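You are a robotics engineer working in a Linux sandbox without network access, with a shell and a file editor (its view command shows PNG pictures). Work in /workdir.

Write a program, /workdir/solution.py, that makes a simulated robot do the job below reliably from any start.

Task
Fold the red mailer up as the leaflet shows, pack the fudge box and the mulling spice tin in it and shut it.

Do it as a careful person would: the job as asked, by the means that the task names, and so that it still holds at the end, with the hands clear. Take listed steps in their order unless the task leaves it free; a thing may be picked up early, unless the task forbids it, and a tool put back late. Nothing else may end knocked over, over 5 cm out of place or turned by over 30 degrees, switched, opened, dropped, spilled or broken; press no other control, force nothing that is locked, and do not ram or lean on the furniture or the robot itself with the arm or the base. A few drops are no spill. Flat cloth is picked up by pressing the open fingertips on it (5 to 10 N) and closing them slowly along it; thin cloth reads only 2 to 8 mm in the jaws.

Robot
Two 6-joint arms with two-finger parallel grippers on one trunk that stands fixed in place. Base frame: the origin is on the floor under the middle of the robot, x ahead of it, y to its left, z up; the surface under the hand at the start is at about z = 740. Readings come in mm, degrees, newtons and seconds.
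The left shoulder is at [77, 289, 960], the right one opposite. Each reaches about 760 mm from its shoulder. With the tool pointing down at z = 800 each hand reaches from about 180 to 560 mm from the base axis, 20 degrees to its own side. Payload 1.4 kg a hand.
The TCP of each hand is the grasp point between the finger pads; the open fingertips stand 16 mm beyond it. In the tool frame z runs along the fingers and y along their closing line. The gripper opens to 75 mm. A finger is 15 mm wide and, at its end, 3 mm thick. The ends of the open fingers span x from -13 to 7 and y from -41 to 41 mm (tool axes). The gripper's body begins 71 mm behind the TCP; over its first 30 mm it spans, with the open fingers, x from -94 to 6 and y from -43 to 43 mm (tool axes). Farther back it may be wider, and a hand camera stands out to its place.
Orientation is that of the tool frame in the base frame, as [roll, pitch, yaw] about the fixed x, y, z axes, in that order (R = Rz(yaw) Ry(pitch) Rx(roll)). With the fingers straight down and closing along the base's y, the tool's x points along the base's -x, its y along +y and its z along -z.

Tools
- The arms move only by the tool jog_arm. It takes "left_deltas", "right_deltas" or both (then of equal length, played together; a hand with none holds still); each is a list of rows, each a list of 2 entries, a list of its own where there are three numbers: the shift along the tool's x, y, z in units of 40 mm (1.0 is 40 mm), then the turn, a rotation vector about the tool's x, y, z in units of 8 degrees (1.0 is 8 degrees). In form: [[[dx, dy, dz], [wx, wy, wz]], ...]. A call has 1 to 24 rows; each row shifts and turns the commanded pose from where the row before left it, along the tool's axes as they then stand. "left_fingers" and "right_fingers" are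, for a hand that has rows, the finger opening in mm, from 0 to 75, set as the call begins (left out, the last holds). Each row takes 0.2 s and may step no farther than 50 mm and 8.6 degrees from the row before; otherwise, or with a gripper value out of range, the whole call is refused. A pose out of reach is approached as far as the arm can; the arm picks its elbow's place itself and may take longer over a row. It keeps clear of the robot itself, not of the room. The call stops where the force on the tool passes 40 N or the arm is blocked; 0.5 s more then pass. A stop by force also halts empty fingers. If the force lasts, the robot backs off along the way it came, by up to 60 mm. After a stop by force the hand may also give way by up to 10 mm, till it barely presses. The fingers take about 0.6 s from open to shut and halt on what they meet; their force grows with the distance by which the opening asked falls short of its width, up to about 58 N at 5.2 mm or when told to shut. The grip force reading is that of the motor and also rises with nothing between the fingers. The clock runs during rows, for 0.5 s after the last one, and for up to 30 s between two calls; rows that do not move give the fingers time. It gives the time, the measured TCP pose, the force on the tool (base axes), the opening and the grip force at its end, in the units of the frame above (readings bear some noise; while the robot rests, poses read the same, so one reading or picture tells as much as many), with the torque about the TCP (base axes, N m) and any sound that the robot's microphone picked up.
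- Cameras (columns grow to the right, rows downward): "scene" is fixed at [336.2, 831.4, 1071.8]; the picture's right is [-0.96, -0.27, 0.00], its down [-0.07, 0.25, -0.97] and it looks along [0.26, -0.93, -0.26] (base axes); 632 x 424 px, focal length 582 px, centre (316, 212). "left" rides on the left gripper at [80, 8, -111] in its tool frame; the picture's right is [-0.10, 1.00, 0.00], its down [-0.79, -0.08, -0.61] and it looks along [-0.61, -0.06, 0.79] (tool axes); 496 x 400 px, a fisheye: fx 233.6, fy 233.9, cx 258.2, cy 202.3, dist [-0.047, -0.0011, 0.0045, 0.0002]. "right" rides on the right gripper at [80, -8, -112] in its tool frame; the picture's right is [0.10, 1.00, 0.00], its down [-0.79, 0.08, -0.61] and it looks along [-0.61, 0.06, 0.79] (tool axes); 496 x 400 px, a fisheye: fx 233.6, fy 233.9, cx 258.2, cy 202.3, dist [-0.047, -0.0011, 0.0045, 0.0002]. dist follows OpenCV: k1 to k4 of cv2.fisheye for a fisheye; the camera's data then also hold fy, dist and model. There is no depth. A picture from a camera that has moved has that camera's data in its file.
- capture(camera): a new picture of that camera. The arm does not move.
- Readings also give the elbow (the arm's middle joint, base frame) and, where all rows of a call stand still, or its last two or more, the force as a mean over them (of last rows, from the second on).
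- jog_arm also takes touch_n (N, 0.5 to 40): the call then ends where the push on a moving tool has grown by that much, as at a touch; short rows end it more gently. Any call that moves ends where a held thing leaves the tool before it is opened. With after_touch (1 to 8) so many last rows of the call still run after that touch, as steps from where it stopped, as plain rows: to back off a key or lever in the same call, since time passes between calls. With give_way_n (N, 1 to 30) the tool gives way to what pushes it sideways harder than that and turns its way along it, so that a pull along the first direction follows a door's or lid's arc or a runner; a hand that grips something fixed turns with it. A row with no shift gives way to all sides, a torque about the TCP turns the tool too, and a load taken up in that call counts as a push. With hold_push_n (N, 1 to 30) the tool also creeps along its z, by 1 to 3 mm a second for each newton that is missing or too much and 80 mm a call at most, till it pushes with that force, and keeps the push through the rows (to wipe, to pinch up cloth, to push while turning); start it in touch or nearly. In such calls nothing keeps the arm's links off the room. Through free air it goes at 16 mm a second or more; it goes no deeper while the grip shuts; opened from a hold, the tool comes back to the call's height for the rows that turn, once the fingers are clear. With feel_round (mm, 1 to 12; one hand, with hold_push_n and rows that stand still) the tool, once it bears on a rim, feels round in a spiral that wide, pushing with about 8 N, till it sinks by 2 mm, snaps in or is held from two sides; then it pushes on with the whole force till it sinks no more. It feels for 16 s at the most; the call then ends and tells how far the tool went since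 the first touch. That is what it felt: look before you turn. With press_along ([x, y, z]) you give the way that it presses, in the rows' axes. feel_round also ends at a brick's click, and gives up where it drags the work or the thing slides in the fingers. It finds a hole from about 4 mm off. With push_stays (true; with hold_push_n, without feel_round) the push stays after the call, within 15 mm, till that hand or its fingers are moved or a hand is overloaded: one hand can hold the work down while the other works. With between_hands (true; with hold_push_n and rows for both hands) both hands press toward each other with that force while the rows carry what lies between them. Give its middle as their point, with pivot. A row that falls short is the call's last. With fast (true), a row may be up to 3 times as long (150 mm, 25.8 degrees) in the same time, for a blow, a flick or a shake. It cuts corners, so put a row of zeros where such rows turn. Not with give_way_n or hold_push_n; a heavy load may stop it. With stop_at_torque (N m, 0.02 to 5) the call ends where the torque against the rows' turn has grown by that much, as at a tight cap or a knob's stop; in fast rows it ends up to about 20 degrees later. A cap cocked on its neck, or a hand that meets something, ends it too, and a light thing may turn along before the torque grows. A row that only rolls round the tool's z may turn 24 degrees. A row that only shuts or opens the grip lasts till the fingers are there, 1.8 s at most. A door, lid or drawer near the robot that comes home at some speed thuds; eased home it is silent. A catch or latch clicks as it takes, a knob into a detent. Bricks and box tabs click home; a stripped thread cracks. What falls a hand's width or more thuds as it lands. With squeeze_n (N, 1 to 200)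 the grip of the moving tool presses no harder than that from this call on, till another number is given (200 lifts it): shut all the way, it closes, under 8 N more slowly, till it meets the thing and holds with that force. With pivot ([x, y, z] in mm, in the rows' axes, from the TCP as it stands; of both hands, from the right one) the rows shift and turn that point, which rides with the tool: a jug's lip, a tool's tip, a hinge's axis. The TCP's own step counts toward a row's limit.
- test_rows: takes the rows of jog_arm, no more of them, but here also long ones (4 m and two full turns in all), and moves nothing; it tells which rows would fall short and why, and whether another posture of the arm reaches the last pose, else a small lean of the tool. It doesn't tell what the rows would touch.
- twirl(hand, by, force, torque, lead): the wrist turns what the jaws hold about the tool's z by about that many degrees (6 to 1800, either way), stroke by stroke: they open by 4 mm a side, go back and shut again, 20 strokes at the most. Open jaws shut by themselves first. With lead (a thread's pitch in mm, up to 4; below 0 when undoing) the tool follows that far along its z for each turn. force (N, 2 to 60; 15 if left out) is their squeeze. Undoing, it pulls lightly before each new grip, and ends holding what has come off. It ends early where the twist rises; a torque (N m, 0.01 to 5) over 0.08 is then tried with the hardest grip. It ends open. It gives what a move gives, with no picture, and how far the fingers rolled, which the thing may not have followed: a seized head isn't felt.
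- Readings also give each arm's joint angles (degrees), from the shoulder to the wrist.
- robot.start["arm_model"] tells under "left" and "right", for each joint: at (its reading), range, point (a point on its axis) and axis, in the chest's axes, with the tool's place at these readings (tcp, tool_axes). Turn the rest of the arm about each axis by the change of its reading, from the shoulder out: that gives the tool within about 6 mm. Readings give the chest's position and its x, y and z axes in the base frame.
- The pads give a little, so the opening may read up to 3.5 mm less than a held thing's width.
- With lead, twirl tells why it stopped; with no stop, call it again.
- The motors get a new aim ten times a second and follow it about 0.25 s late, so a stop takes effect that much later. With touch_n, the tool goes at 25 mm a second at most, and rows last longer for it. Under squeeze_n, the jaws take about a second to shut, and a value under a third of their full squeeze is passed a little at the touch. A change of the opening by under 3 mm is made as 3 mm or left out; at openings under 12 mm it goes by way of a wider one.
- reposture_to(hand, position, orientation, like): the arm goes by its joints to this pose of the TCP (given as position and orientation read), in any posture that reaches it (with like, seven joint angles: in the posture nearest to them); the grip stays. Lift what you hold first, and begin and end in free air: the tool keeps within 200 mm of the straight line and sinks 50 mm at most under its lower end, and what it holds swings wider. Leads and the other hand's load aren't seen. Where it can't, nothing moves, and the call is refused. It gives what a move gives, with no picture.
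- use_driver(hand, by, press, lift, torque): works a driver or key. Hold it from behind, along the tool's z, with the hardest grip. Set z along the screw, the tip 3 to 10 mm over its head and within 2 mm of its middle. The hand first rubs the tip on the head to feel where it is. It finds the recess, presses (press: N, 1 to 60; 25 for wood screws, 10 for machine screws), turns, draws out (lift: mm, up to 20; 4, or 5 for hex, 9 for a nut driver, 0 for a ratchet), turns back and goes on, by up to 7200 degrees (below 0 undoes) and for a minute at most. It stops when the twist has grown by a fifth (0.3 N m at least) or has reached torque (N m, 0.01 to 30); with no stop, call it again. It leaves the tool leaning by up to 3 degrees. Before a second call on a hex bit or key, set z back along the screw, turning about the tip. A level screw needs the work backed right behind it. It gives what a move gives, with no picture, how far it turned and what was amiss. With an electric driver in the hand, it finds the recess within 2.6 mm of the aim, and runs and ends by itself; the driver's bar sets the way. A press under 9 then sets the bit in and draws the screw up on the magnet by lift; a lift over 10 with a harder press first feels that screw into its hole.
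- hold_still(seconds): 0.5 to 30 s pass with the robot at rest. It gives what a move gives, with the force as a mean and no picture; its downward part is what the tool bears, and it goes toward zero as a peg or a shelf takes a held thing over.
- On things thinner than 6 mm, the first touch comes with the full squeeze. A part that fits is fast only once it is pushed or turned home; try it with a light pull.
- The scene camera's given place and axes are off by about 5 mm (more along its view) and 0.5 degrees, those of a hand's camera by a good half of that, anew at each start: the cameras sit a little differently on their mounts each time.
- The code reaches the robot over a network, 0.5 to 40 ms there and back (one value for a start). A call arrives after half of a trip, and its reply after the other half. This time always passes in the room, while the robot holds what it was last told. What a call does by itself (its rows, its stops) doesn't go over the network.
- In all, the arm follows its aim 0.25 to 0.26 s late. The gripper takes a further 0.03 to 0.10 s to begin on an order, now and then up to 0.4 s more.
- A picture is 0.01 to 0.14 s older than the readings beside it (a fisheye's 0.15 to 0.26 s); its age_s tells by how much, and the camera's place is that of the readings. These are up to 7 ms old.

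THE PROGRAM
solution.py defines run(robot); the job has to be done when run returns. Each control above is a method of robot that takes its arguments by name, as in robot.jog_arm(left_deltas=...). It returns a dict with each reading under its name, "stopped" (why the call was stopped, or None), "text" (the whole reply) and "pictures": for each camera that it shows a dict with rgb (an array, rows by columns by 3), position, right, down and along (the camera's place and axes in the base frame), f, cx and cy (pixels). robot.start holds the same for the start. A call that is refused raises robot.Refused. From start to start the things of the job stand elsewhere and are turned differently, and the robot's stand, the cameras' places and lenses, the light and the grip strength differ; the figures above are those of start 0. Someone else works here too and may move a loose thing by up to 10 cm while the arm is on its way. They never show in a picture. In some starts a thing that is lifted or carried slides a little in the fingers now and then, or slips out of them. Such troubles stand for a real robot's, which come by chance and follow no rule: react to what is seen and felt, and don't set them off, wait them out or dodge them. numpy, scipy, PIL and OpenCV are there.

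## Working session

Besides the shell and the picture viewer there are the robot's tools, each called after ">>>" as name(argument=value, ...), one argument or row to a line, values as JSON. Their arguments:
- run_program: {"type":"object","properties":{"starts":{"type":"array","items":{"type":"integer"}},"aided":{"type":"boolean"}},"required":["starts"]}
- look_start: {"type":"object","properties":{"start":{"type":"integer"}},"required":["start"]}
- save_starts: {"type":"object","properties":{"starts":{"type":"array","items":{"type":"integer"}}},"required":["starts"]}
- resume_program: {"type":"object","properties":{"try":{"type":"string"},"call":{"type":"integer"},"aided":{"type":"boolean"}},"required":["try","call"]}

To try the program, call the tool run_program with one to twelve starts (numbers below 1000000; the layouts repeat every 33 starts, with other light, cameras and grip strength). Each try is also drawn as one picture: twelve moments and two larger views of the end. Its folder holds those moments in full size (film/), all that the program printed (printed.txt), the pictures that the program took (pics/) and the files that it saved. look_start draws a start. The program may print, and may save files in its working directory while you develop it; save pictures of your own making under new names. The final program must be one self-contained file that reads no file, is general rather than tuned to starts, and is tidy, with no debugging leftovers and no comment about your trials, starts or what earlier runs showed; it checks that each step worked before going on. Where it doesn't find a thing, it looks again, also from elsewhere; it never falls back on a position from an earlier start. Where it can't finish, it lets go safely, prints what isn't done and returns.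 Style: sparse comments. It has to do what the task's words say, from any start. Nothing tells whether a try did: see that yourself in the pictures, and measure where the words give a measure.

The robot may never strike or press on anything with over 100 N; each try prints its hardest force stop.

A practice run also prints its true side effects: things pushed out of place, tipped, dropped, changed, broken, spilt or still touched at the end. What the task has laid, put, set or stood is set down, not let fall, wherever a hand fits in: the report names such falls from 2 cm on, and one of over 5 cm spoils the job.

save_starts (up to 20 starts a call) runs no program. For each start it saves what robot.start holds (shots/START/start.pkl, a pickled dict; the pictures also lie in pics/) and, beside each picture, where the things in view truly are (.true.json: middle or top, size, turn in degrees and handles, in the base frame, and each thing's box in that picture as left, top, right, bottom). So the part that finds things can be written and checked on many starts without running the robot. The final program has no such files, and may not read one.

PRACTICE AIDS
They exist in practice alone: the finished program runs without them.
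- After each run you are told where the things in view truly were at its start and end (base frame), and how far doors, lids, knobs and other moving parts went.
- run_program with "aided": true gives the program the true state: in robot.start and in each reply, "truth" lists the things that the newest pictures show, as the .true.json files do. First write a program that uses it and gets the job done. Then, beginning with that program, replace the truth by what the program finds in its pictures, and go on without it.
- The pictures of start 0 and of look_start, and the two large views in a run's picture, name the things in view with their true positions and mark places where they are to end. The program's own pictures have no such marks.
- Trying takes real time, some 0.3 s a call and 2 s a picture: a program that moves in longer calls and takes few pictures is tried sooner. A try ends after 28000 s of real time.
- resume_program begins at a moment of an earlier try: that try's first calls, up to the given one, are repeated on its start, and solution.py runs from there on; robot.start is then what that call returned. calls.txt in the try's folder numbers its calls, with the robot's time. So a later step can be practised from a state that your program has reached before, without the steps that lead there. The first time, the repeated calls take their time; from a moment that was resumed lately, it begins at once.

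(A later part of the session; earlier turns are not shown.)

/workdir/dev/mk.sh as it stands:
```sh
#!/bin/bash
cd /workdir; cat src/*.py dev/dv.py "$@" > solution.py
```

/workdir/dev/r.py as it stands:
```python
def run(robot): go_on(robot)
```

>>> resume_program(
  try="098_start33021",
  call=96,
  aided=true,
)

```text
start 33021: the program ran to its end; ended at 287 s after 70 calls; force stops 0; side effects: none; picture: runs/100_start33021/film.png
truly, at the start (base frame, mm): red mailer middle [329.0, 63.0, 741.0], turned -110.0 degrees; fudge box middle [459.0, 344.0, 749.0], turned 77.0 degrees; red mailer inside top [332.0, 61.0, 743.0], turned -110.0 degrees; mulling spice tin middle [395.0, -332.0, 749.0], turned 81.0 degrees; red mailer right inner wall middle [262.0, -120.0, 741.0], turned to 0.0 degrees (shut 90.0, open 0.0); red mailer right wall top middle [274.0, -88.0, 741.0], turned to 0.0 degrees (shut 90.0, open 0.0); red mailer right outer wall middle [286.0, -55.0, 741.0], turned to -0.0 degrees (shut 90.0, open 0.0); red mailer right back ear middle [371.0, -75.0, 741.0], turned to 0.0 degrees (shut 90.0, open 0.0); red mailer right lid wing middle [457.0, -96.0, 741.0], turned to 0.0 degrees (shut 90.0, open 0.0); red mailer right front ear middle [208.0, -16.0, 741.0], turned to -0.0 degrees (shut 90.0, open 0.0); red mailer back wall middle [412.0, 32.0, 741.0], turned to -0.0 degrees (shut 90.0, open 0.0); red mailer lid middle [493.0, 3.0, 741.0], turned to -0.0 degrees (shut 90.0, open 0.0); red mailer front wall middle [246.0, 93.0, 741.0], turned to 0.0 degrees (shut 90.0, open 0.0); red mailer tuck flap middle [570.0, -25.0, 741.0], turned to -0.0 degrees (shut 90.0, open 0.0); red mailer left back ear middle [449.0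, 141.0, 741.0], turned to 0.0 degrees (shut 90.0, open 0.0); red mailer left outer wall middle [371.0, 180.0, 741.0], turned to -0.0 degrees (shut 90.0, open 0.0)
truly, at the end (base frame, mm): red mailer middle [377.0, -160.0, 741.0], turned -1.0 degrees; fudge box middle [402.0, 481.0, 749.0], turned -180.0 degrees; red mailer inside top [377.0, -156.0, 743.0], turned -1.0 degrees; mulling spice tin middle [408.0, -480.0, 749.0], turned 180.0 degrees; red mailer back wall middle [378.0, -102.0, 773.0], turned to 87.9 degrees (shut 90.0, open 0.0); red mailer lid middle [378.0, -90.0, 858.0], turned to -9.3 degrees (shut 90.0, open 0.0); red mailer front wall middle [376.0, -224.0, 772.0], turned to 76.7 degrees (shut 90.0, open 0.0); red mailer right back ear middle [488.0, -89.0, 771.0], turned to -37.5 degrees (shut 90.0, open 0.0); red mailer right lid wing middle [483.0, -92.0, 859.0], turned to -0.1 degrees (shut 90.0, open 0.0); red mailer left front ear middle [261.0, -222.0, 771.0], turned to -0.8 degrees (shut 90.0, open 0.0); red mailer left back ear middle [268.0, -86.0, 771.0], turned to -37.5 degrees (shut 90.0, open 0.0); red mailer left lid wing middle [273.0, -89.0, 859.0], turned to 0.0 degrees (shut 90.0, open 0.0); red mailer tuck flap middle [378.0, -74.0, 939.0], turned to -0.3 degrees (shut 90.0, open 0.0); red mailer right front ear middle [491.0, -225.0, 771.0], turned to -0.8 degrees (shut 90.0, open 0.0); red mailer right outer wall middle [502.0, -162.0, 741.0], turned to -0.0 degrees (shut 90.0, open 0.0); red mailer left outer wall middle [252.0, -158.0, 742.0], turned to 0.0 degrees (shut 90.0, open 0.0)
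truly, parts that move: red mailer right inner wall turns from 90 (shut) to 0 (open) degrees: 0 at the start, 0 to 1.1 on the way, 1.1 at the end; red mailer right wall top turns from 90 (shut) to 0 (open) degrees: 0 at the start, 0 to 1.1 on the way, 1 at the end; red mailer right outer wall turns from 90 (shut) to 0 (open) degrees: -0 at the start, -0 to 1.4 on the way, -0 at the end; red mailer right back ear turns from 90 (shut) to 0 (open) degrees: 0 at the start, -77 to 12.3 on the way, -37.5 at the end; red mailer right lid wing turns from 90 (shut) to 0 (open) degrees: 0 at the start, -0.1 to 0.1 on the way, -0.1 at the end; red mailer right front ear turns from 90 (shut) to 0 (open) degrees: -0 at the start, -8.1 to -0 on the way, -0.8 at the end; red mailer back wall turns from 90 (shut) to 0 (open) degrees: -0 at the start, -0.1 to 160.9 on the way, 87.9 at the end; red mailer lid turns from 90 (shut) to 0 (open) degrees: -0 at the start, -26.9 to 0.5 on the way, -9.3 at the end
```

```bash
cd /workdir && d=$(ls -d runs/100*); grep -v "\] f[0-9]\|\] b1" $d/log.txt | sed 's/{.*}//' | cut -c1-170
```

```text
[102] slid    r:[-3 -39 5] e[1 1 0] f[0 0 -8] w0.0 g44 | F=34 | [-4.2 12.4 1.2]
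[104] look l ok 162/1/166 s5 d[2.8 -1.4 13.7 -0.4 -1.0 -0.2]  | [3.7 0.5 0.2]
[106] look r ok 170/1/226 s4 d[-1.7 0.3 -0.7 -0.1 -0.1 0.0]  | [3.2 -0.5 0.1]
STRAYED [402 -242 3]
[112] slid    r:[-7 -34 5] e[-1 1 0] f[0 0 -8] w0.0 g44 |  | [0.1 2.1 -4.5]
[114] look l ok 153/0/168 s2 d[-15.4 4.4 7.1 1.2 4.5 0.0]  | [3.9 -0.6 0.1]
[117] look r ok 135/1/138 s7 d[1.8 -1.0 -2.3 0.0 0.0 0.0]  | [2.3 -0.1 0.0]
[124] pinched r:[108 50 5] e[1 1 1] f[0 0 -20] w70.2 g15 |  | [2.3 0.6 0.2]
[125] rolled  r:[106 48 3] e[-2 -2 -2] f[0 0 -20] w62.5 g8 | B=56 rbe=12 | [2.7 0.0 0.0] tilt1
[130] look l ok 143/9/176 s5 d[0.4 -0.5 3.5 0.1 0.2 0.0] B=18~1(19) | [2.3 -0.5 -0.1]
[135] lean    r:[-2 -41 5] e[-2 0 2] f[0 0 -21] w0.0 g44 | B=19 rbe=-0? | [1.8 -0.2 -0.2]
[137] look l ok 197/0/243 s2 d[0.4 -0.8 -0.3 0.0 0.1 -0.1] F=34~5(33) | [1.8 -0.4 -0.1]
[147] lean    r:[-2 -41 5] e[-2 0 2] f[0 0 -10] w0.0 g44 | B=88 lbe=-38 L=-9 rbe=-38 | [1.6 -0.6 -0.1]
[149] look r ok 178/10/210 s3 d[-2.2 2.1 0.7 0.1 -0.1 0.0] B=88~1(88) lbe=-37~1(-38) rbe=-38~1(-38) | [4.2 -2.6 -0.2]
CHECKPOINT fold_back_wall 100_start33021 149 t=266 cpu=5  [377 -148 -2] B=88 F=32 lbe=-38 L=-9 rbe=-38
[151] look r ok 124/4/169 s6 d[0.8 0.3 0.3 0.1 0.1 -0.1]  | [4.3 -1.8 0.0]
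[153] look l ok 85/0/88 s2 d[0.0 -1.0 -1.0 0.1 0.1 -0.1]  | [3.7 -1.6 0.1]
[166] look r ok 302/6/323 s7 d[11.6 0.0 7.3 -0.2 -1.5 0.6] F=77~1(77) lfe=0~1(-1) rfe=-2~1(-1) | [4.6 -1.2 0.0]
CHECKPOINT fold_front_wall 100_start33021 166 t=287 cpu=7  [372 -159 -1] B=88 F=77 lbe=-38 lfe=-1 L=-9 rbe=-38 rfe=-1
```

```bash
cd /workdir; dev/mk.sh dev/r.py && python -m py_compile solution.py
```

```text
(no output)
```

>>> run_program(
  starts=[33017,66001,66003,66005,66006,66011,66019,66020,66025,66027,66029,66030],
  aided=true,
)

```text
start 33017: the program ran to its end; ended at 760 s after 439 calls; force stops 0; side effects: none; picture: runs/101_start33017/film.png
truly, at the start (base frame, mm): red mailer middle [406.0, -27.0, 741.0], turned -52.0 degrees; fudge box middle [382.0, 317.0, 749.0], turned 80.0 degrees; red mailer inside top [409.0, -24.0, 743.0], turned -52.0 degrees; mulling spice tin middle [506.0, -385.0, 749.0], turned 130.0 degrees; red mailer left inner wall middle [286.0, 126.0, 741.0], turned to 0.0 degrees (shut 90.0, open 0.0); red mailer left wall top middle [307.0, 99.0, 741.0], turned to 0.0 degrees (shut 90.0, open 0.0); red mailer left outer wall middle [328.0, 72.0, 741.0], turned to -0.0 degrees (shut 90.0, open 0.0); red mailer left back ear middle [403.0, 117.0, 741.0], turned to 0.0 degrees (shut 90.0, open 0.0); red mailer left front ear middle [266.0, 10.0, 741.0], turned to -0.0 degrees (shut 90.0, open 0.0); red mailer left lid wing middle [478.0, 164.0, 741.0], turned to 0.0 degrees (shut 90.0, open 0.0); red mailer back wall middle [475.0, 28.0, 741.0], turned to -0.0 degrees (shut 90.0, open 0.0); red mailer front wall middle [337.0, -81.0, 741.0], turned to 0.0 degrees (shut 90.0, open 0.0); red mailer lid middle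 [543.0, 81.0, 741.0], turned to -0.0 degrees (shut 90.0, open 0.0); red mailer tuck flap middle [608.0, 132.0, 741.0], turned to -0.0 degrees (shut 90.0, open 0.0); red mailer right back ear middle [545.0, -64.0, 741.0], turned to 0.0 degrees (shut 90.0, open 0.0); red mailer right outer wall middle [483.0, -125.0, 741.0], turned to -0.0 degrees (shut 90.0, open 0.0)
truly, at the end (base frame, mm): red mailer middle [385.0, 0.0, 741.0], turned -91.0 degrees; fudge box middle [390.0, -3.0, 752.0], turned 91.0 degrees; red mailer inside top [389.0, 0.0, 743.0], turned -91.0 degrees; mulling spice tin middle [389.0, 0.0, 770.0], turned -92.0 degrees; red mailer right wall top middle [383.0, -90.0, 804.0], turned to 91.6 degrees (shut 90.0, open 0.0); red mailer left wall top middle [386.0, 91.0, 804.0], turned to 90.7 degrees (shut 90.0, open 0.0); red mailer right outer wall middle [383.0, -93.0, 773.0], turned to 89.6 degrees (shut 90.0, open 0.0); red mailer right inner wall middle [384.0, -86.0, 773.0], turned to 87.8 degrees (shut 90.0, open 0.0); red mailer left outer wall middle [386.0, 94.0, 773.0], turned to 89.6 degrees (shut 90.0, open 0.0); red mailer left inner wall middle [386.0, 87.0, 773.0], turned to 88.7 degrees (shut 90.0, open 0.0); red mailer left lid wing middle [387.0, 81.0, 779.0], turned to 94.2 degrees (shut 90.0, open 0.0); red mailer lid middle [385.0, 0.0, 802.0], turned to 91.2 degrees (shut 90.0, open 0.0); red mailer front wall middle [328.0, 1.0, 773.0], turned to 89.2 degrees (shut 90.0, open 0.0); red mailer tuck flap middle [331.0, 1.0, 772.0], turned to 88.3 degrees (shut 90.0, open 0.0); red mailer back wall middle [441.0, 0.0, 773.0], turned to 91.2 degrees (shut 90.0, open 0.0)
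truly, parts that move: red mailer left inner wall turns from 90 (shut) to 0 (open) degrees: 0 at the start, 0 to 102.6 on the way, 88.7 at the end; red mailer left wall top turns from 90 (shut) to 0 (open) degrees: 0 at the start, 0 to 99 on the way, 90.7 at the end; red mailer left outer wall turns from 90 (shut) to 0 (open) degrees: -0 at the start, -0 to 90.4 on the way, 89.6 at the end; red mailer left back ear turns from 90 (shut) to 0 (open) degrees: 0 at the start, -78 to 161 on the way, 89.5 at the end; red mailer left front ear turns from 90 (shut) to 0 (open) degrees: -0 at the start, -9.7 to 172 on the way, 89.5 at the end; red mailer left lid wing turns from 90 (shut) to 0 (open) degrees: 0 at the start, 0 to 172 on the way, 94.2 at the end; red mailer back wall turns from 90 (shut) to 0 (open) degrees: -0 at the start, -0 to 161.2 on the way, 91.2 at the end; red mailer front wall turns from 90 (shut) to 0 (open) degrees: 0 at the start, 0 to 142.1 on the way, 89.2 at the end
DONE

start 66001: the program ran to its end; ended at 811 s after 485 calls; force stops 1, the hardest at 40 N; side effects: none; picture: runs/101_start66001/film.png
truly, at the start (base frame, mm): red mailer middle [428.0, 37.0, 741.0], turned -15.0 degrees; fudge box middle [311.0, 364.0, 749.0], turned -174.0 degrees; red mailer inside top [429.0, 41.0, 743.0], turned -15.0 degrees; mulling spice tin middle [390.0, -237.0, 749.0], turned -66.0 degrees; red mailer left lid wing middle [373.0, 233.0, 741.0], turned to 0.0 degrees (shut 90.0, open 0.0); red mailer left back ear middle [340.0, 151.0, 741.0], turned to 0.0 degrees (shut 90.0, open 0.0); red mailer left front ear middle [294.0, -16.0, 741.0], turned to -0.0 degrees (shut 90.0, open 0.0); red mailer front wall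 middle [405.0, -48.0, 741.0], turned to 0.0 degrees (shut 90.0, open 0.0); red mailer lid middle [474.0, 205.0, 741.0], turned to -0.0 degrees (shut 90.0, open 0.0); red mailer tuck flap middle [496.0, 285.0, 741.0], turned to -0.0 degrees (shut 90.0, open 0.0); red mailer back wall middle [451.0, 122.0, 741.0], turned to -0.0 degrees (shut 90.0, open 0.0); red mailer left outer wall middle [307.0, 70.0, 741.0], turned to -0.0 degrees (shut 90.0, open 0.0); red mailer left wall top middle [274.0, 79.0, 741.0], turned to 0.0 degrees (shut 90.0, open 0.0); red mailer left inner wall middle [241.0, 88.0, 741.0], turned to 0.0 degrees (shut 90.0, open 0.0); red mailer right front ear middle [516.0, -77.0, 741.0], turned to -0.0 degrees (shut 90.0, open 0.0); red mailer right lid wing middle [576.0, 178.0, 741.0], turned to 0.0 degrees (shut 90.0, open 0.0)
truly, at the end (base frame, mm): red mailer middle [401.0, -1.0, 741.0], turned -90.0 degrees; fudge box middle [399.0, 0.0, 752.0], turned 92.0 degrees; red mailer inside top [405.0, -1.0, 743.0], turned -90.0 degrees; mulling spice tin middle [397.0, 3.0, 770.0], turned -90.0 degrees; red mailer right wall top middle [402.0, -92.0, 805.0], turned to 89.7 degrees (shut 90.0, open 0.0); red mailer right front ear middle [370.0, -92.0, 772.0], turned to 89.5 degrees (shut 90.0, open 0.0); red mailer left wall top middle [400.0, 89.0, 805.0], turned to 89.6 degrees (shut 90.0, open 0.0); red mailer right outer wall middle [402.0, -95.0, 773.0], turned to 89.6 degrees (shut 90.0, open 0.0); red mailer right inner wall middle [402.0, -88.0, 774.0], turned to 89.6 degrees (shut 90.0, open 0.0); red mailer left outer wall middle [400.0, 92.0, 773.0], turned to 89.6 degrees (shut 90.0, open 0.0); red mailer left inner wall middle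 [400.0, 85.0, 774.0], turned to 89.8 degrees (shut 90.0, open 0.0); red mailer left lid wing middle [401.0, 79.0, 779.0], turned to 94.2 degrees (shut 90.0, open 0.0); red mailer front wall middle [344.0, -2.0, 773.0], turned to 89.2 degrees (shut 90.0, open 0.0); red mailer tuck flap middle [347.0, -2.0, 772.0], turned to 88.4 degrees (shut 90.0, open 0.0); red mailer lid middle [401.0, -1.0, 802.0], turned to 91.2 degrees (shut 90.0, open 0.0); red mailer back wall middle [457.0, -1.0, 773.0], turned to 91.2 degrees (shut 90.0, open 0.0)
truly, parts that move: red mailer left lid wing turns from 90 (shut) to 0 (open) degrees: 0 at the start, 0 to 172 on the way, 94.2 at the end; red mailer left back ear turns from 90 (shut) to 0 (open) degrees: 0 at the start, -77.5 to 160.6 on the way, 89.5 at the end; red mailer left front ear turns from 90 (shut) to 0 (open) degrees: -0 at the start, -9.3 to 172 on the way, 89.5 at the end; red mailer front wall turns from 90 (shut) to 0 (open) degrees: 0 at the start, 0 to 142.1 on the way, 89.2 at the end; red mailer lid turns from 90 (shut) to 0 (open) degrees: -0 at the start, -30.6 to 91.2 on the way, 91.2 at the end; red mailer tuck flap turns from 90 (shut) to 0 (open) degrees: -0 at the start, -0.7 to 117.3 on the way, 88.4 at the end; red mailer back wall turns from 90 (shut) to 0 (open) degrees: -0 at the start, -0 to 161 on the way, 91.2 at the end; red mailer left outer wall turns from 90 (shut) to 0 (open) degrees: -0 at the start, -0 to 90.4 on the way, 89.6 at the end
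DONE

start 66003: the program ran to its end; ended at 788 s after 466 calls; force stops 0; side effects: none; picture: runs/101_start66003/film.png
truly, at the start (base frame, mm): red mailer middle [446.0, 32.0, 741.0], turned -70.0 degrees; fudge box middle [530.0, 288.0, 749.0], turned 11.0 degrees; red mailer inside top [450.0, 33.0, 743.0], turned -70.0 degrees; mulling spice tin middle [420.0, -378.0, 749.0], turned 51.0 degrees; red mailer left front ear middle [324.0, 110.0, 741.0], turned to -0.0 degrees (shut 90.0, open 0.0); red mailer left outer wall middle [402.0, 149.0, 741.0], turned to -0.0 degrees (shut 90.0, open 0.0); red mailer left wall top middle [390.0, 182.0, 741.0], turned to 0.0 degrees (shut 90.0, open 0.0); red mailer left inner wall middle [378.0, 214.0, 741.0], turned to 0.0 degrees (shut 90.0, open 0.0); red mailer front wall middle [364.0, 1.0, 741.0], turned to 0.0 degrees (shut 90.0, open 0.0); red mailer left back ear middle [487.0, 170.0, 741.0], turned to 0.0 degrees (shut 90.0, open 0.0); red mailer right front ear middle [405.0, -106.0, 741.0], turned to -0.0 degrees (shut 90.0, open 0.0); red mailer back wall middle [528.0, 63.0, 741.0], turned to -0.0 degrees (shut 90.0, open 0.0); red mailer right outer wall middle [489.0, -85.0, 741.0], turned to -0.0 degrees (shut 90.0, open 0.0); red mailer right wall top middle [502.0, -118.0, 741.0], turned to 0.0 degrees (shut 90.0, open 0.0); red mailer right inner wall middle [514.0, -150.0, 741.0], turned to 0.0 degrees (shut 90.0, open 0.0); red mailer left lid wing middle [573.0, 192.0, 741.0], turned to 0.0 degrees (shut 90.0, open 0.0)
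truly, at the end (base frame, mm): red mailer middle [400.0, 3.0, 741.0], turned -90.0 degrees; fudge box middle [401.0, 5.0, 752.0], turned -89.0 degrees; red mailer inside top [404.0, 4.0, 743.0], turned -90.0 degrees; mulling spice tin middle [398.0, 2.0, 770.0], turned 91.0 degrees; red mailer left wall top middle [399.0, 94.0, 804.0], turned to 90.8 degrees (shut 90.0, open 0.0); red mailer right wall top middle [400.0, -87.0, 805.0], turned to 89.9 degrees (shut 90.0, open 0.0); red mailer left outer wall middle [399.0, 97.0, 773.0], turned to 89.6 degrees (shut 90.0, open 0.0); red mailer right outer wall middle [400.0, -90.0, 773.0], turned to 89.6 degrees (shut 90.0, open 0.0); red mailer left inner wall middle [399.0, 90.0, 773.0], turned to 88.5 degrees (shut 90.0, open 0.0); red mailer left lid wing middle [401.0, 84.0, 779.0], turned to 94.6 degrees (shut 90.0, open 0.0); red mailer right inner wall middle [400.0, -83.0, 774.0], turned to 89.5 degrees (shut 90.0, open 0.0); red mailer front wall middle [343.0, 3.0, 773.0], turned to 89.3 degrees (shut 90.0, open 0.0); red mailer lid middle [400.0, 3.0, 802.0], turned to 91.3 degrees (shut 90.0, open 0.0); red mailer tuck flap middle [346.0, 3.0, 772.0], turned to 88.3 degrees (shut 90.0, open 0.0); red mailer back wall middle [456.0, 4.0, 773.0], turned to 91.1 degrees (shut 90.0, open 0.0)
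truly, parts that move: red mailer left front ear turns from 90 (shut) to 0 (open) degrees: -0 at the start, -13.2 to 172 on the way, 89.5 at the end; red mailer left outer wall turns from 90 (shut) to 0 (open) degrees: -0 at the start, -0.4 to 90.4 on the way, 89.6 at the end; red mailer left wall top turns from 90 (shut) to 0 (open) degrees: 0 at the start, -0.1 to 98.3 on the way, 90.8 at the end; red mailer left inner wall turns from 90 (shut) to 0 (open) degrees: 0 at the start, -0.1 to 104.8 on the way, 88.5 at the end; red mailer front wall turns from 90 (shut) to 0 (open) degrees: 0 at the start, 0 to 143.9 on the way, 89.3 at the end; red mailer left back ear turns from 90 (shut) to 0 (open) degrees: 0 at the start, -76.3 to 159.3 on the way, 89.5 at the end; red mailer right front ear turns from 90 (shut) to 0 (open) degrees: -0 at the start, -13.2 to 172 on the way, 89.5 at the end; red mailer back wall turns from 90 (shut) to 0 (open) degrees: -0 at the start, -0 to 160.7 on the way, 91.1 at the end
DONE

start 66005: the program ran to its end; ended at 727 s after 430 calls; force stops 1, the hardest at 44 N; side effects: none; picture: runs/101_start66005/film.png
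truly, at the start (base frame, mm): red mailer middle [306.0, -35.0, 741.0], turned -109.0 degrees; fudge box middle [405.0, 353.0, 749.0], turned -28.0 degrees; red mailer inside top [309.0, -37.0, 743.0], turned -109.0 degrees; mulling spice tin middle [578.0, -286.0, 749.0], turned 71.0 degrees; red mailer left front ear middle [261.0, 101.0, 741.0], turned to -0.0 degrees (shut 90.0, open 0.0); red mailer left wall top middle [357.0, 116.0, 741.0], turned to 0.0 degrees (shut 90.0, open 0.0); red mailer left inner wall middle [369.0, 148.0, 741.0], turned to 0.0 degrees (shut 90.0, open 0.0); red mailer left outer wall middle [346.0, 83.0, 741.0], turned to -0.0 degrees (shut 90.0, open 0.0); red mailer left back ear middle [425.0, 45.0, 741.0], turned to 0.0 degrees (shut 90.0, open 0.0); red mailer front wall middle [223.0, -7.0, 741.0], turned to 0.0 degrees (shut 90.0, open 0.0); red mailer back wall middle [389.0, -64.0, 741.0], turned to -0.0 degrees (shut 90.0, open 0.0); red mailer right inner wall middle [242.0, -219.0, 741.0], turned to 0.0 degrees (shut 90.0, open 0.0); red mailer left lid wing middle [505.0, 7.0, 741.0], turned to 0.0 degrees (shut 90.0, open 0.0); red mailer right wall top middle [254.0, -187.0, 741.0], turned to 0.0 degrees (shut 90.0, open 0.0); red mailer right front ear middle [186.0, -116.0, 741.0], turned to -0.0 degrees (shut 90.0, open 0.0); red mailer lid middle [471.0, -92.0, 741.0], turned to -0.0 degrees (shut 90.0, open 0.0)
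truly, at the end (base frame, mm): red mailer middle [395.0, -2.0, 741.0], turned -91.0 degrees; red mailer inside top [399.0, -2.0, 743.0], turned -91.0 degrees; mulling spice tin middle [397.0, -9.0, 770.0], turned -91.0 degrees; red mailer right wall top middle [393.0, -92.0, 804.0], turned to 90.6 degrees (shut 90.0, open 0.0); red mailer left wall top middle [396.0, 88.0, 805.0], turned to 89.5 degrees (shut 90.0, open 0.0); red mailer right outer wall middle [393.0, -96.0, 773.0], turned to 89.6 degrees (shut 90.0, open 0.0); red mailer left outer wall middle [396.0, 92.0, 773.0], turned to 89.6 degrees (shut 90.0, open 0.0); red mailer right inner wall middle [393.0, -88.0, 773.0], turned to 88.8 degrees (shut 90.0, open 0.0); red mailer left inner wall middle [396.0, 84.0, 774.0], turned to 89.8 degrees (shut 90.0, open 0.0); red mailer left lid wing middle [396.0, 78.0, 779.0], turned to 94.5 degrees (shut 90.0, open 0.0); red mailer front wall middle [338.0, -1.0, 773.0], turned to 89.2 degrees (shut 90.0, open 0.0); red mailer lid middle [395.0, -2.0, 802.0], turned to 91.2 degrees (shut 90.0, open 0.0); red mailer tuck flap middle [341.0, -1.0, 772.0], turned to 88.4 degrees (shut 90.0, open 0.0); red mailer back wall middle [450.0, -3.0, 773.0], turned to 91.2 degrees (shut 90.0, open 0.0)
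truly, parts that move: red mailer left front ear turns from 90 (shut) to 0 (open) degrees: -0 at the start, -8.1 to 172 on the way, 89.5 at the end; red mailer left wall top turns from 90 (shut) to 0 (open) degrees: 0 at the start, 0 to 98.4 on the way, 89.5 at the end; red mailer left inner wall turns from 90 (shut) to 0 (open) degrees: 0 at the start, 0 to 109.4 on the way, 89.8 at the end; red mailer left outer wall turns from 90 (shut) to 0 (open) degrees: -0 at the start, -0 to 90.4 on the way, 89.6 at the end; red mailer left back ear turns from 90 (shut) to 0 (open) degrees: 0 at the start, -76.8 to 158.8 on the way, 89.5 at the end; red mailer front wall turns from 90 (shut) to 0 (open) degrees: 0 at the start, 0 to 141.5 on the way, 89.2 at the end; red mailer back wall turns from 90 (shut) to 0 (open) degrees: -0 at the start, -0 to 160.8 on the way, 91.2 at the end; red mailer right inner wall turns from 90 (shut) to 0 (open) degrees: 0 at the start, 0 to 110.2 on the way, 88.8 at the end
DONE

start 66006: the program ran to its end; ended at 1015 s after 589 calls; force stops 0; side effects: none; picture: runs/101_start66006/film.png
truly, at the start (base frame, mm): red mailer middle [288.0, 59.0, 741.0], turned -86.0 degrees; fudge box middle [373.0, 435.0, 749.0], turned -78.0 degrees; red mailer inside top [292.0, 60.0, 743.0], turned -86.0 degrees; mulling spice tin middle [477.0, -138.0, 749.0], turned -43.0 degrees; red mailer right inner wall middle [300.0, -134.0, 741.0], turned to 0.0 degrees (shut 90.0, open 0.0); red mailer right wall top middle [298.0, -100.0, 741.0], turned to 0.0 degrees (shut 90.0, open 0.0); red mailer left inner wall middle [276.0, 253.0, 741.0], turned to 0.0 degrees (shut 90.0, open 0.0); red mailer right outer wall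 middle [296.0, -65.0, 741.0], turned to -0.0 degrees (shut 90.0, open 0.0); red mailer left wall top middle [278.0, 219.0, 741.0], turned to 0.0 degrees (shut 90.0, open 0.0); red mailer right front ear middle [209.0, -61.0, 741.0], turned to -0.0 degrees (shut 90.0, open 0.0); red mailer right back ear middle [382.0, -50.0, 741.0], turned to 0.0 degrees (shut 90.0, open 0.0); red mailer left outer wall middle [281.0, 184.0, 741.0], turned to -0.0 degrees (shut 90.0, open 0.0); red mailer left front ear middle [195.0, 169.0, 741.0], turned to -0.0 degrees (shut 90.0, open 0.0)
truly, at the end (base frame, mm): red mailer middle [387.0, 5.0, 741.0], turned -91.0 degrees; red mailer inside top [391.0, 5.0, 743.0], turned -91.0 degrees; mulling spice tin middle [390.0, 1.0, 770.0], turned 90.0 degrees; red mailer right wall top middle [386.0, -85.0, 804.0], turned to 90.8 degrees (shut 90.0, open 0.0); red mailer left wall top middle [388.0, 95.0, 804.0], turned to 91.4 degrees (shut 90.0, open 0.0); red mailer right outer wall middle [386.0, -89.0, 773.0], turned to 89.6 degrees (shut 90.0, open 0.0); red mailer left outer wall middle [388.0, 98.0, 773.0], turned to 89.6 degrees (shut 90.0, open 0.0); red mailer right inner wall middle [386.0, -81.0, 773.0], turned to 88.5 degrees (shut 90.0, open 0.0); red mailer left inner wall middle [388.0, 91.0, 773.0], turned to 88.0 degrees (shut 90.0, open 0.0); red mailer left lid wing middle [389.0, 85.0, 779.0], turned to 94.5 degrees (shut 90.0, open 0.0); red mailer front wall middle [330.0, 5.0, 773.0], turned to 89.2 degrees (shut 90.0, open 0.0); red mailer lid middle [387.0, 5.0, 802.0], turned to 91.2 degrees (shut 90.0, open 0.0); red mailer tuck flap middle [333.0, 5.0, 772.0], turned to 88.3 degrees (shut 90.0, open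 0.0); red mailer back wall middle [443.0, 4.0, 773.0], turned to 91.2 degrees (shut 90.0, open 0.0)
truly, parts that move: red mailer right inner wall turns from 90 (shut) to 0 (open) degrees: 0 at the start, 0 to 105.4 on the way, 88.5 at the end; red mailer right wall top turns from 90 (shut) to 0 (open) degrees: 0 at the start, 0 to 99.2 on the way, 90.8 at the end; red mailer left inner wall turns from 90 (shut) to 0 (open) degrees: 0 at the start, 0 to 108.8 on the way, 88 at the end; red mailer right outer wall turns from 90 (shut) to 0 (open) degrees: -0 at the start, -0 to 90.4 on the way, 89.6 at the end; red mailer left wall top turns from 90 (shut) to 0 (open) degrees: 0 at the start, 0 to 99.1 on the way, 91.4 at the end; red mailer right front ear turns from 90 (shut) to 0 (open) degrees: -0 at the start, -13.2 to 172 on the way, 89.5 at the end; red mailer right back ear turns from 90 (shut) to 0 (open) degrees: 0 at the start, -77.7 to 172 on the way, 89.5 at the end; red mailer left outer wall turns from 90 (shut) to 0 (open) degrees: -0 at the start, -0 to 90.4 on the way, 89.6 at the end
DONE

start 66011: the program ran to its end; ended at 776 s after 460 calls; force stops 2, the hardest at 46 N; side effects: none; picture: runs/101_start66011/film.png
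truly, at the start (base frame, mm): red mailer middle [434.0, -18.0, 741.0], turned 97.0 degrees; fudge box middle [654.0, 241.0, 749.0], turned 110.0 degrees; red mailer inside top [430.0, -19.0, 743.0], turned 97.0 degrees; mulling spice tin middle [601.0, -340.0, 749.0], turned 121.0 degrees; red mailer right inner wall middle [410.0, 175.0, 741.0], turned to 0.0 degrees (shut 90.0, open 0.0); red mailer left lid wing middle [273.0, -144.0, 741.0], turned to 0.0 degrees (shut 90.0, open 0.0); red mailer left inner wall middle [457.0, -211.0, 741.0], turned to 0.0 degrees (shut 90.0, open 0.0); red mailer right wall top middle [414.0, 141.0, 741.0], turned to 0.0 degrees (shut 90.0, open 0.0); red mailer left back ear middle [362.0, -143.0, 741.0], turned to 0.0 degrees (shut 90.0, open 0.0); red mailer left wall top middle [453.0, -177.0, 741.0], turned to 0.0 degrees (shut 90.0, open 0.0)
truly, at the end (base frame, mm): red mailer middle [396.0, -2.0, 741.0], turned -91.0 degrees; fudge box middle [401.0, -2.0, 752.0], turned -90.0 degrees; red mailer inside top [400.0, -2.0, 743.0], turned -91.0 degrees; mulling spice tin middle [399.0, -5.0, 770.0], turned -90.0 degrees; red mailer right wall top middle [395.0, -92.0, 804.0], turned to 91.9 degrees (shut 90.0, open 0.0); red mailer left wall top middle [398.0, 88.0, 804.0], turned to 90.6 degrees (shut 90.0, open 0.0); red mailer right front ear middle [363.0, -92.0, 772.0], turned to 89.5 degrees (shut 90.0, open 0.0); red mailer right outer wall middle [395.0, -96.0, 773.0], turned to 89.6 degrees (shut 90.0, open 0.0); red mailer left outer wall middle [398.0, 91.0, 773.0], turned to 89.6 degrees (shut 90.0, open 0.0); red mailer right inner wall middle [395.0, -89.0, 773.0], turned to 87.4 degrees (shut 90.0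, open 0.0); red mailer left inner wall middle [398.0, 84.0, 773.0], turned to 88.8 degrees (shut 90.0, open 0.0); red mailer left lid wing middle [399.0, 78.0, 779.0], turned to 95.1 degrees (shut 90.0, open 0.0); red mailer lid middle [397.0, -2.0, 802.0], turned to 91.2 degrees (shut 90.0, open 0.0); red mailer front wall middle [339.0, -1.0, 773.0], turned to 89.2 degrees (shut 90.0, open 0.0); red mailer tuck flap middle [342.0, -1.0, 772.0], turned to 88.4 degrees (shut 90.0, open 0.0); red mailer back wall middle [452.0, -3.0, 773.0], turned to 91.2 degrees (shut 90.0, open 0.0)
truly, parts that move: red mailer right inner wall turns from 90 (shut) to 0 (open) degrees: 0 at the start, 0 to 108.5 on the way, 87.4 at the end; red mailer left lid wing turns from 90 (shut) to 0 (open) degrees: 0 at the start, 0 to 172 on the way, 95.1 at the end; red mailer left inner wall turns from 90 (shut) to 0 (open) degrees: 0 at the start, 0 to 110.2 on the way, 88.8 at the end; red mailer right wall top turns from 90 (shut) to 0 (open) degrees: 0 at the start, 0 to 99.2 on the way, 91.9 at the end; red mailer left back ear turns from 90 (shut) to 0 (open) degrees: 0 at the start, -76.1 to 161.1 on the way, 89.5 at the end; red mailer left wall top turns from 90 (shut) to 0 (open) degrees: 0 at the start, 0 to 91.9 on the way, 90.6 at the end; red mailer right back ear turns from 90 (shut) to 0 (open) degrees: -0 at the start, -76.1 to 172 on the way, 89.5 at the end; red mailer right outer wall turns from 90 (shut) to 0 (open) degrees: -0 at the start, -0 to 90.4 on the way, 89.6 at the end
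DONE

start 66019: the program ran to its end; ended at 756 s after 446 calls; force stops 0; side effects: none; picture: runs/101_start66019/film.png
truly, at the start (base frame, mm): red mailer middle [333.0, 66.0, 741.0], turned -84.0 degrees; fudge box middle [272.0, 343.0, 749.0], turned -165.0 degrees; red mailer inside top [337.0, 66.0, 743.0], turned -84.0 degrees; mulling spice tin middle [518.0, -111.0, 749.0], turned -170.0 degrees; red mailer left wall top middle [315.0, 224.0, 741.0], turned to 0.0 degrees (shut 90.0, open 0.0); red mailer left inner wall middle [312.0, 259.0, 741.0], turned to 0.0 degrees (shut 90.0, open 0.0); red mailer left outer wall middle [319.0, 190.0, 741.0], turned to -0.0 degrees (shut 90.0, open 0.0); red mailer left front ear middle [234.0, 170.0, 741.0], turned to -0.0 degrees (shut 90.0, open 0.0); red mailer left back ear middle [406.0, 190.0, 741.0], turned to 0.0 degrees (shut 90.0, open 0.0); red mailer left lid wing middle [495.0, 190.0, 741.0], turned to 0.0 degrees (shut 90.0, open 0.0); red mailer front wall middle [246.0, 56.0, 741.0], turned to 0.0 degrees (shut 90.0, open 0.0); red mailer back wall middle [421.0, 75.0, 741.0], turned to -0.0 degrees (shut 90.0, open 0.0); red mailer lid middle [507.0, 85.0, 741.0], turned to -0.0 degrees (shut 90.0, open 0.0); red mailer right inner wall middle [355.0, -127.0, 741.0], turned to 0.0 degrees (shut 90.0, open 0.0); red mailer right outer wall middle [347.0, -59.0, 741.0], turned to -0.0 degrees (shut 90.0, open 0.0); red mailer right front ear middle [260.0, -58.0, 741.0], turned to -0.0 degrees (shut 90.0, open 0.0)
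truly, at the end (base frame, mm): red mailer middle [403.0, -11.0, 741.0], turned -91.0 degrees; red mailer inside top [407.0, -11.0, 743.0], turned -91.0 degrees; mulling spice tin middle [403.0, -5.0, 770.0], turned -91.0 degrees; red mailer right wall top middle [401.0, -101.0, 804.0], turned to 90.5 degrees (shut 90.0, open 0.0); red mailer right outer wall middle [401.0, -105.0, 773.0], turned to 89.6 degrees (shut 90.0, open 0.0); red mailer left wall top middle [405.0, 79.0, 805.0], turned to 89.9 degrees (shut 90.0, open 0.0); red mailer right inner wall middle [401.0, -97.0, 773.0], turned to 88.9 degrees (shut 90.0, open 0.0); red mailer left outer wall middle [405.0, 82.0, 773.0], turned to 89.6 degrees (shut 90.0, open 0.0); red mailer left inner wall middle [405.0, 75.0, 774.0], turned to 89.5 degrees (shut 90.0, open 0.0); red mailer left lid wing middle [406.0, 69.0, 779.0], turned to 94.5 degrees (shut 90.0, open 0.0); red mailer front wall middle [346.0, -10.0, 773.0], turned to 89.2 degrees (shut 90.0, open 0.0); red mailer tuck flap middle [349.0, -10.0, 772.0], turned to 88.3 degrees (shut 90.0, open 0.0); red mailer lid middle [403.0, -11.0, 802.0], turned to 91.2 degrees (shut 90.0, open 0.0); red mailer back wall middle [459.0, -12.0, 773.0], turned to 91.2 degrees (shut 90.0, open 0.0)
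truly, parts that move: red mailer left wall top turns from 90 (shut) to 0 (open) degrees: 0 at the start, -0.1 to 98.3 on the way, 89.9 at the end; red mailer left inner wall turns from 90 (shut) to 0 (open) degrees: 0 at the start, 0 to 109.2 on the way, 89.5 at the end; red mailer left outer wall turns from 90 (shut) to 0 (open) degrees: -0 at the start, -0 to 90.4 on the way, 89.6 at the end; red mailer left front ear turns from 90 (shut) to 0 (open) degrees: -0 at the start, -8.5 to 172 on the way, 89.5 at the end; red mailer left back ear turns from 90 (shut) to 0 (open) degrees: 0 at the start, -76.3 to 158.9 on the way, 89.5 at the end; red mailer left lid wing turns from 90 (shut) to 0 (open) degrees: 0 at the start, 0 to 172 on the way, 94.5 at the end; red mailer front wall turns from 90 (shut) to 0 (open) degrees: 0 at the start, 0 to 141.7 on the way, 89.2 at the end; red mailer back wall turns from 90 (shut) to 0 (open) degrees: -0 at the start, -0 to 160.7 on the way, 91.2 at the end
DONE

start 66020: the program ran to its end; ended at 841 s after 485 calls; force stops 0; side effects: none; picture: runs/101_start66020/film.png
truly, at the start (base frame, mm): red mailer middle [409.0, 15.0, 741.0], turned -121.0 degrees; fudge box middle [673.0, 166.0, 749.0], turned 125.0 degrees; red mailer inside top [413.0, 13.0, 743.0], turned -121.0 degrees; mulling spice tin middle [547.0, -276.0, 749.0], turned -19.0 degrees; red mailer left front ear middle [395.0, 158.0, 741.0], turned to -0.0 degrees (shut 90.0, open 0.0); red mailer front wall middle [334.0, 60.0, 741.0], turned to 0.0 degrees (shut 90.0, open 0.0); red mailer left outer wall middle [474.0, 122.0, 741.0], turned to -0.0 degrees (shut 90.0, open 0.0); red mailer left wall top middle [492.0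, 152.0, 741.0], turned to 0.0 degrees (shut 90.0, open 0.0); red mailer left inner wall middle [510.0, 181.0, 741.0], turned to 0.0 degrees (shut 90.0, open 0.0); red mailer left back ear middle [543.0, 68.0, 741.0], turned to 0.0 degrees (shut 90.0, open 0.0); red mailer right front ear middle [275.0, -38.0, 741.0], turned to -0.0 degrees (shut 90.0, open 0.0); red mailer back wall middle [484.0, -31.0, 741.0], turned to -0.0 degrees (shut 90.0, open 0.0); red mailer right outer wall middle [344.0, -92.0, 741.0], turned to -0.0 degrees (shut 90.0, open 0.0); red mailer right wall top middle [326.0, -122.0, 741.0], turned to 0.0 degrees (shut 90.0, open 0.0); red mailer left lid wing middle [613.0, 14.0, 741.0], turned to 0.0 degrees (shut 90.0, open 0.0); red mailer right back ear middle [423.0, -128.0, 741.0], turned to 0.0 degrees (shut 90.0, open 0.0)
truly, at the end (base frame, mm): red mailer middle [403.0, -6.0, 741.0], turned -91.0 degrees; fudge box middle [405.0, -10.0, 752.0], turned 89.0 degrees; red mailer inside top [407.0, -6.0, 743.0], turned -91.0 degrees; mulling spice tin middle [405.0, -12.0, 770.0], turned 90.0 degrees; red mailer right wall top middle [401.0, -96.0, 804.0], turned to 91.0 degrees (shut 90.0, open 0.0); red mailer right outer wall middle [401.0, -99.0, 773.0], turned to 89.6 degrees (shut 90.0, open 0.0); red mailer left wall top middle [404.0, 84.0, 805.0], turned to 90.4 degrees (shut 90.0, open 0.0); red mailer right inner wall middle [401.0, -92.0, 773.0], turned to 88.4 degrees (shut 90.0, open 0.0); red mailer left outer wall middle [404.0, 88.0, 773.0], turned to 89.6 degrees (shut 90.0, open 0.0); red mailer left inner wall middle [404.0, 81.0, 773.0], turned to 88.9 degrees (shut 90.0, open 0.0); red mailer left lid wing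 middle [405.0, 74.0, 779.0], turned to 94.5 degrees (shut 90.0, open 0.0); red mailer front wall middle [346.0, -5.0, 773.0], turned to 89.2 degrees (shut 90.0, open 0.0); red mailer lid middle [403.0, -6.0, 802.0], turned to 91.2 degrees (shut 90.0, open 0.0); red mailer tuck flap middle [349.0, -5.0, 772.0], turned to 88.4 degrees (shut 90.0, open 0.0); red mailer back wall middle [458.0, -7.0, 773.0], turned to 91.2 degrees (shut 90.0, open 0.0)
truly, parts that move: red mailer left front ear turns from 90 (shut) to 0 (open) degrees: -0 at the start, -13.1 to 172 on the way, 89.5 at the end; red mailer front wall turns from 90 (shut) to 0 (open) degrees: 0 at the start, 0 to 143.8 on the way, 89.2 at the end; red mailer left outer wall turns from 90 (shut) to 0 (open) degrees: -0 at the start, -0.3 to 90.4 on the way, 89.6 at the end; red mailer left wall top turns from 90 (shut) to 0 (open) degrees: 0 at the start, 0 to 98.9 on the way, 90.4 at the end; red mailer left inner wall turns from 90 (shut) to 0 (open) degrees: 0 at the start, -0.1 to 104.6 on the way, 88.9 at the end; red mailer left back ear turns from 90 (shut) to 0 (open) degrees: 0 at the start, -76.6 to 161.3 on the way, 89.5 at the end; red mailer right front ear turns from 90 (shut) to 0 (open) degrees: -0 at the start, -13.1 to 172 on the way, 89.5 at the end; red mailer back wall turns from 90 (shut) to 0 (open) degrees: -0 at the start, -0.1 to 160.8 on the way, 91.2 at the end
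DONE

start 66025: the program ran to its end; ended at 820 s after 485 calls; force stops 0; side effects: none; picture: runs/101_start66025/film.png
truly, at the start (base frame, mm): red mailer middle [390.0, -30.0, 741.0], turned -142.0 degrees; fudge box middle [333.0, 250.0, 749.0], turned 141.0 degrees; red mailer inside top [393.0, -33.0, 743.0], turned -142.0 degrees; mulling spice tin middle [439.0, -365.0, 749.0], turned 174.0 degrees; red mailer front wall middle [337.0, 40.0, 741.0], turned to 0.0 degrees (shut 90.0, open 0.0); red mailer right front ear middle [246.0, -31.0, 741.0], turned to -0.0 degrees (shut 90.0, open 0.0); red mailer left front ear middle [429.0, 109.0, 741.0], turned to -0.0 degrees (shut 90.0, open 0.0); red mailer right outer wall middle [291.0, -106.0, 741.0], turned to -0.0 degrees (shut 90.0, open 0.0); red mailer right wall top middle [263.0, -127.0, 741.0], turned to 0.0 degrees (shut 90.0, open 0.0); red mailer right inner wall middle [236.0, -148.0, 741.0], turned to 0.0 degrees (shut 90.0, open 0.0); red mailer left outer wall middle [489.0, 47.0, 741.0], turned to -0.0 degrees (shut 90.0, open 0.0); red mailer back wall middle [444.0, -99.0, 741.0], turned to -0.0 degrees (shut 90.0, open 0.0); red mailer left wall top middle [517.0, 68.0, 741.0], turned to 0.0 degrees (shut 90.0, open 0.0); red mailer right back ear middle [352.0, -168.0, 741.0], turned to 0.0 degrees (shut 90.0, open 0.0); red mailer left inner wall middle [544.0, 89.0, 741.0], turned to 0.0 degrees (shut 90.0, open 0.0); red mailer left back ear middle [534.0, -28.0, 741.0], turned to 0.0 degrees (shut 90.0, open 0.0)
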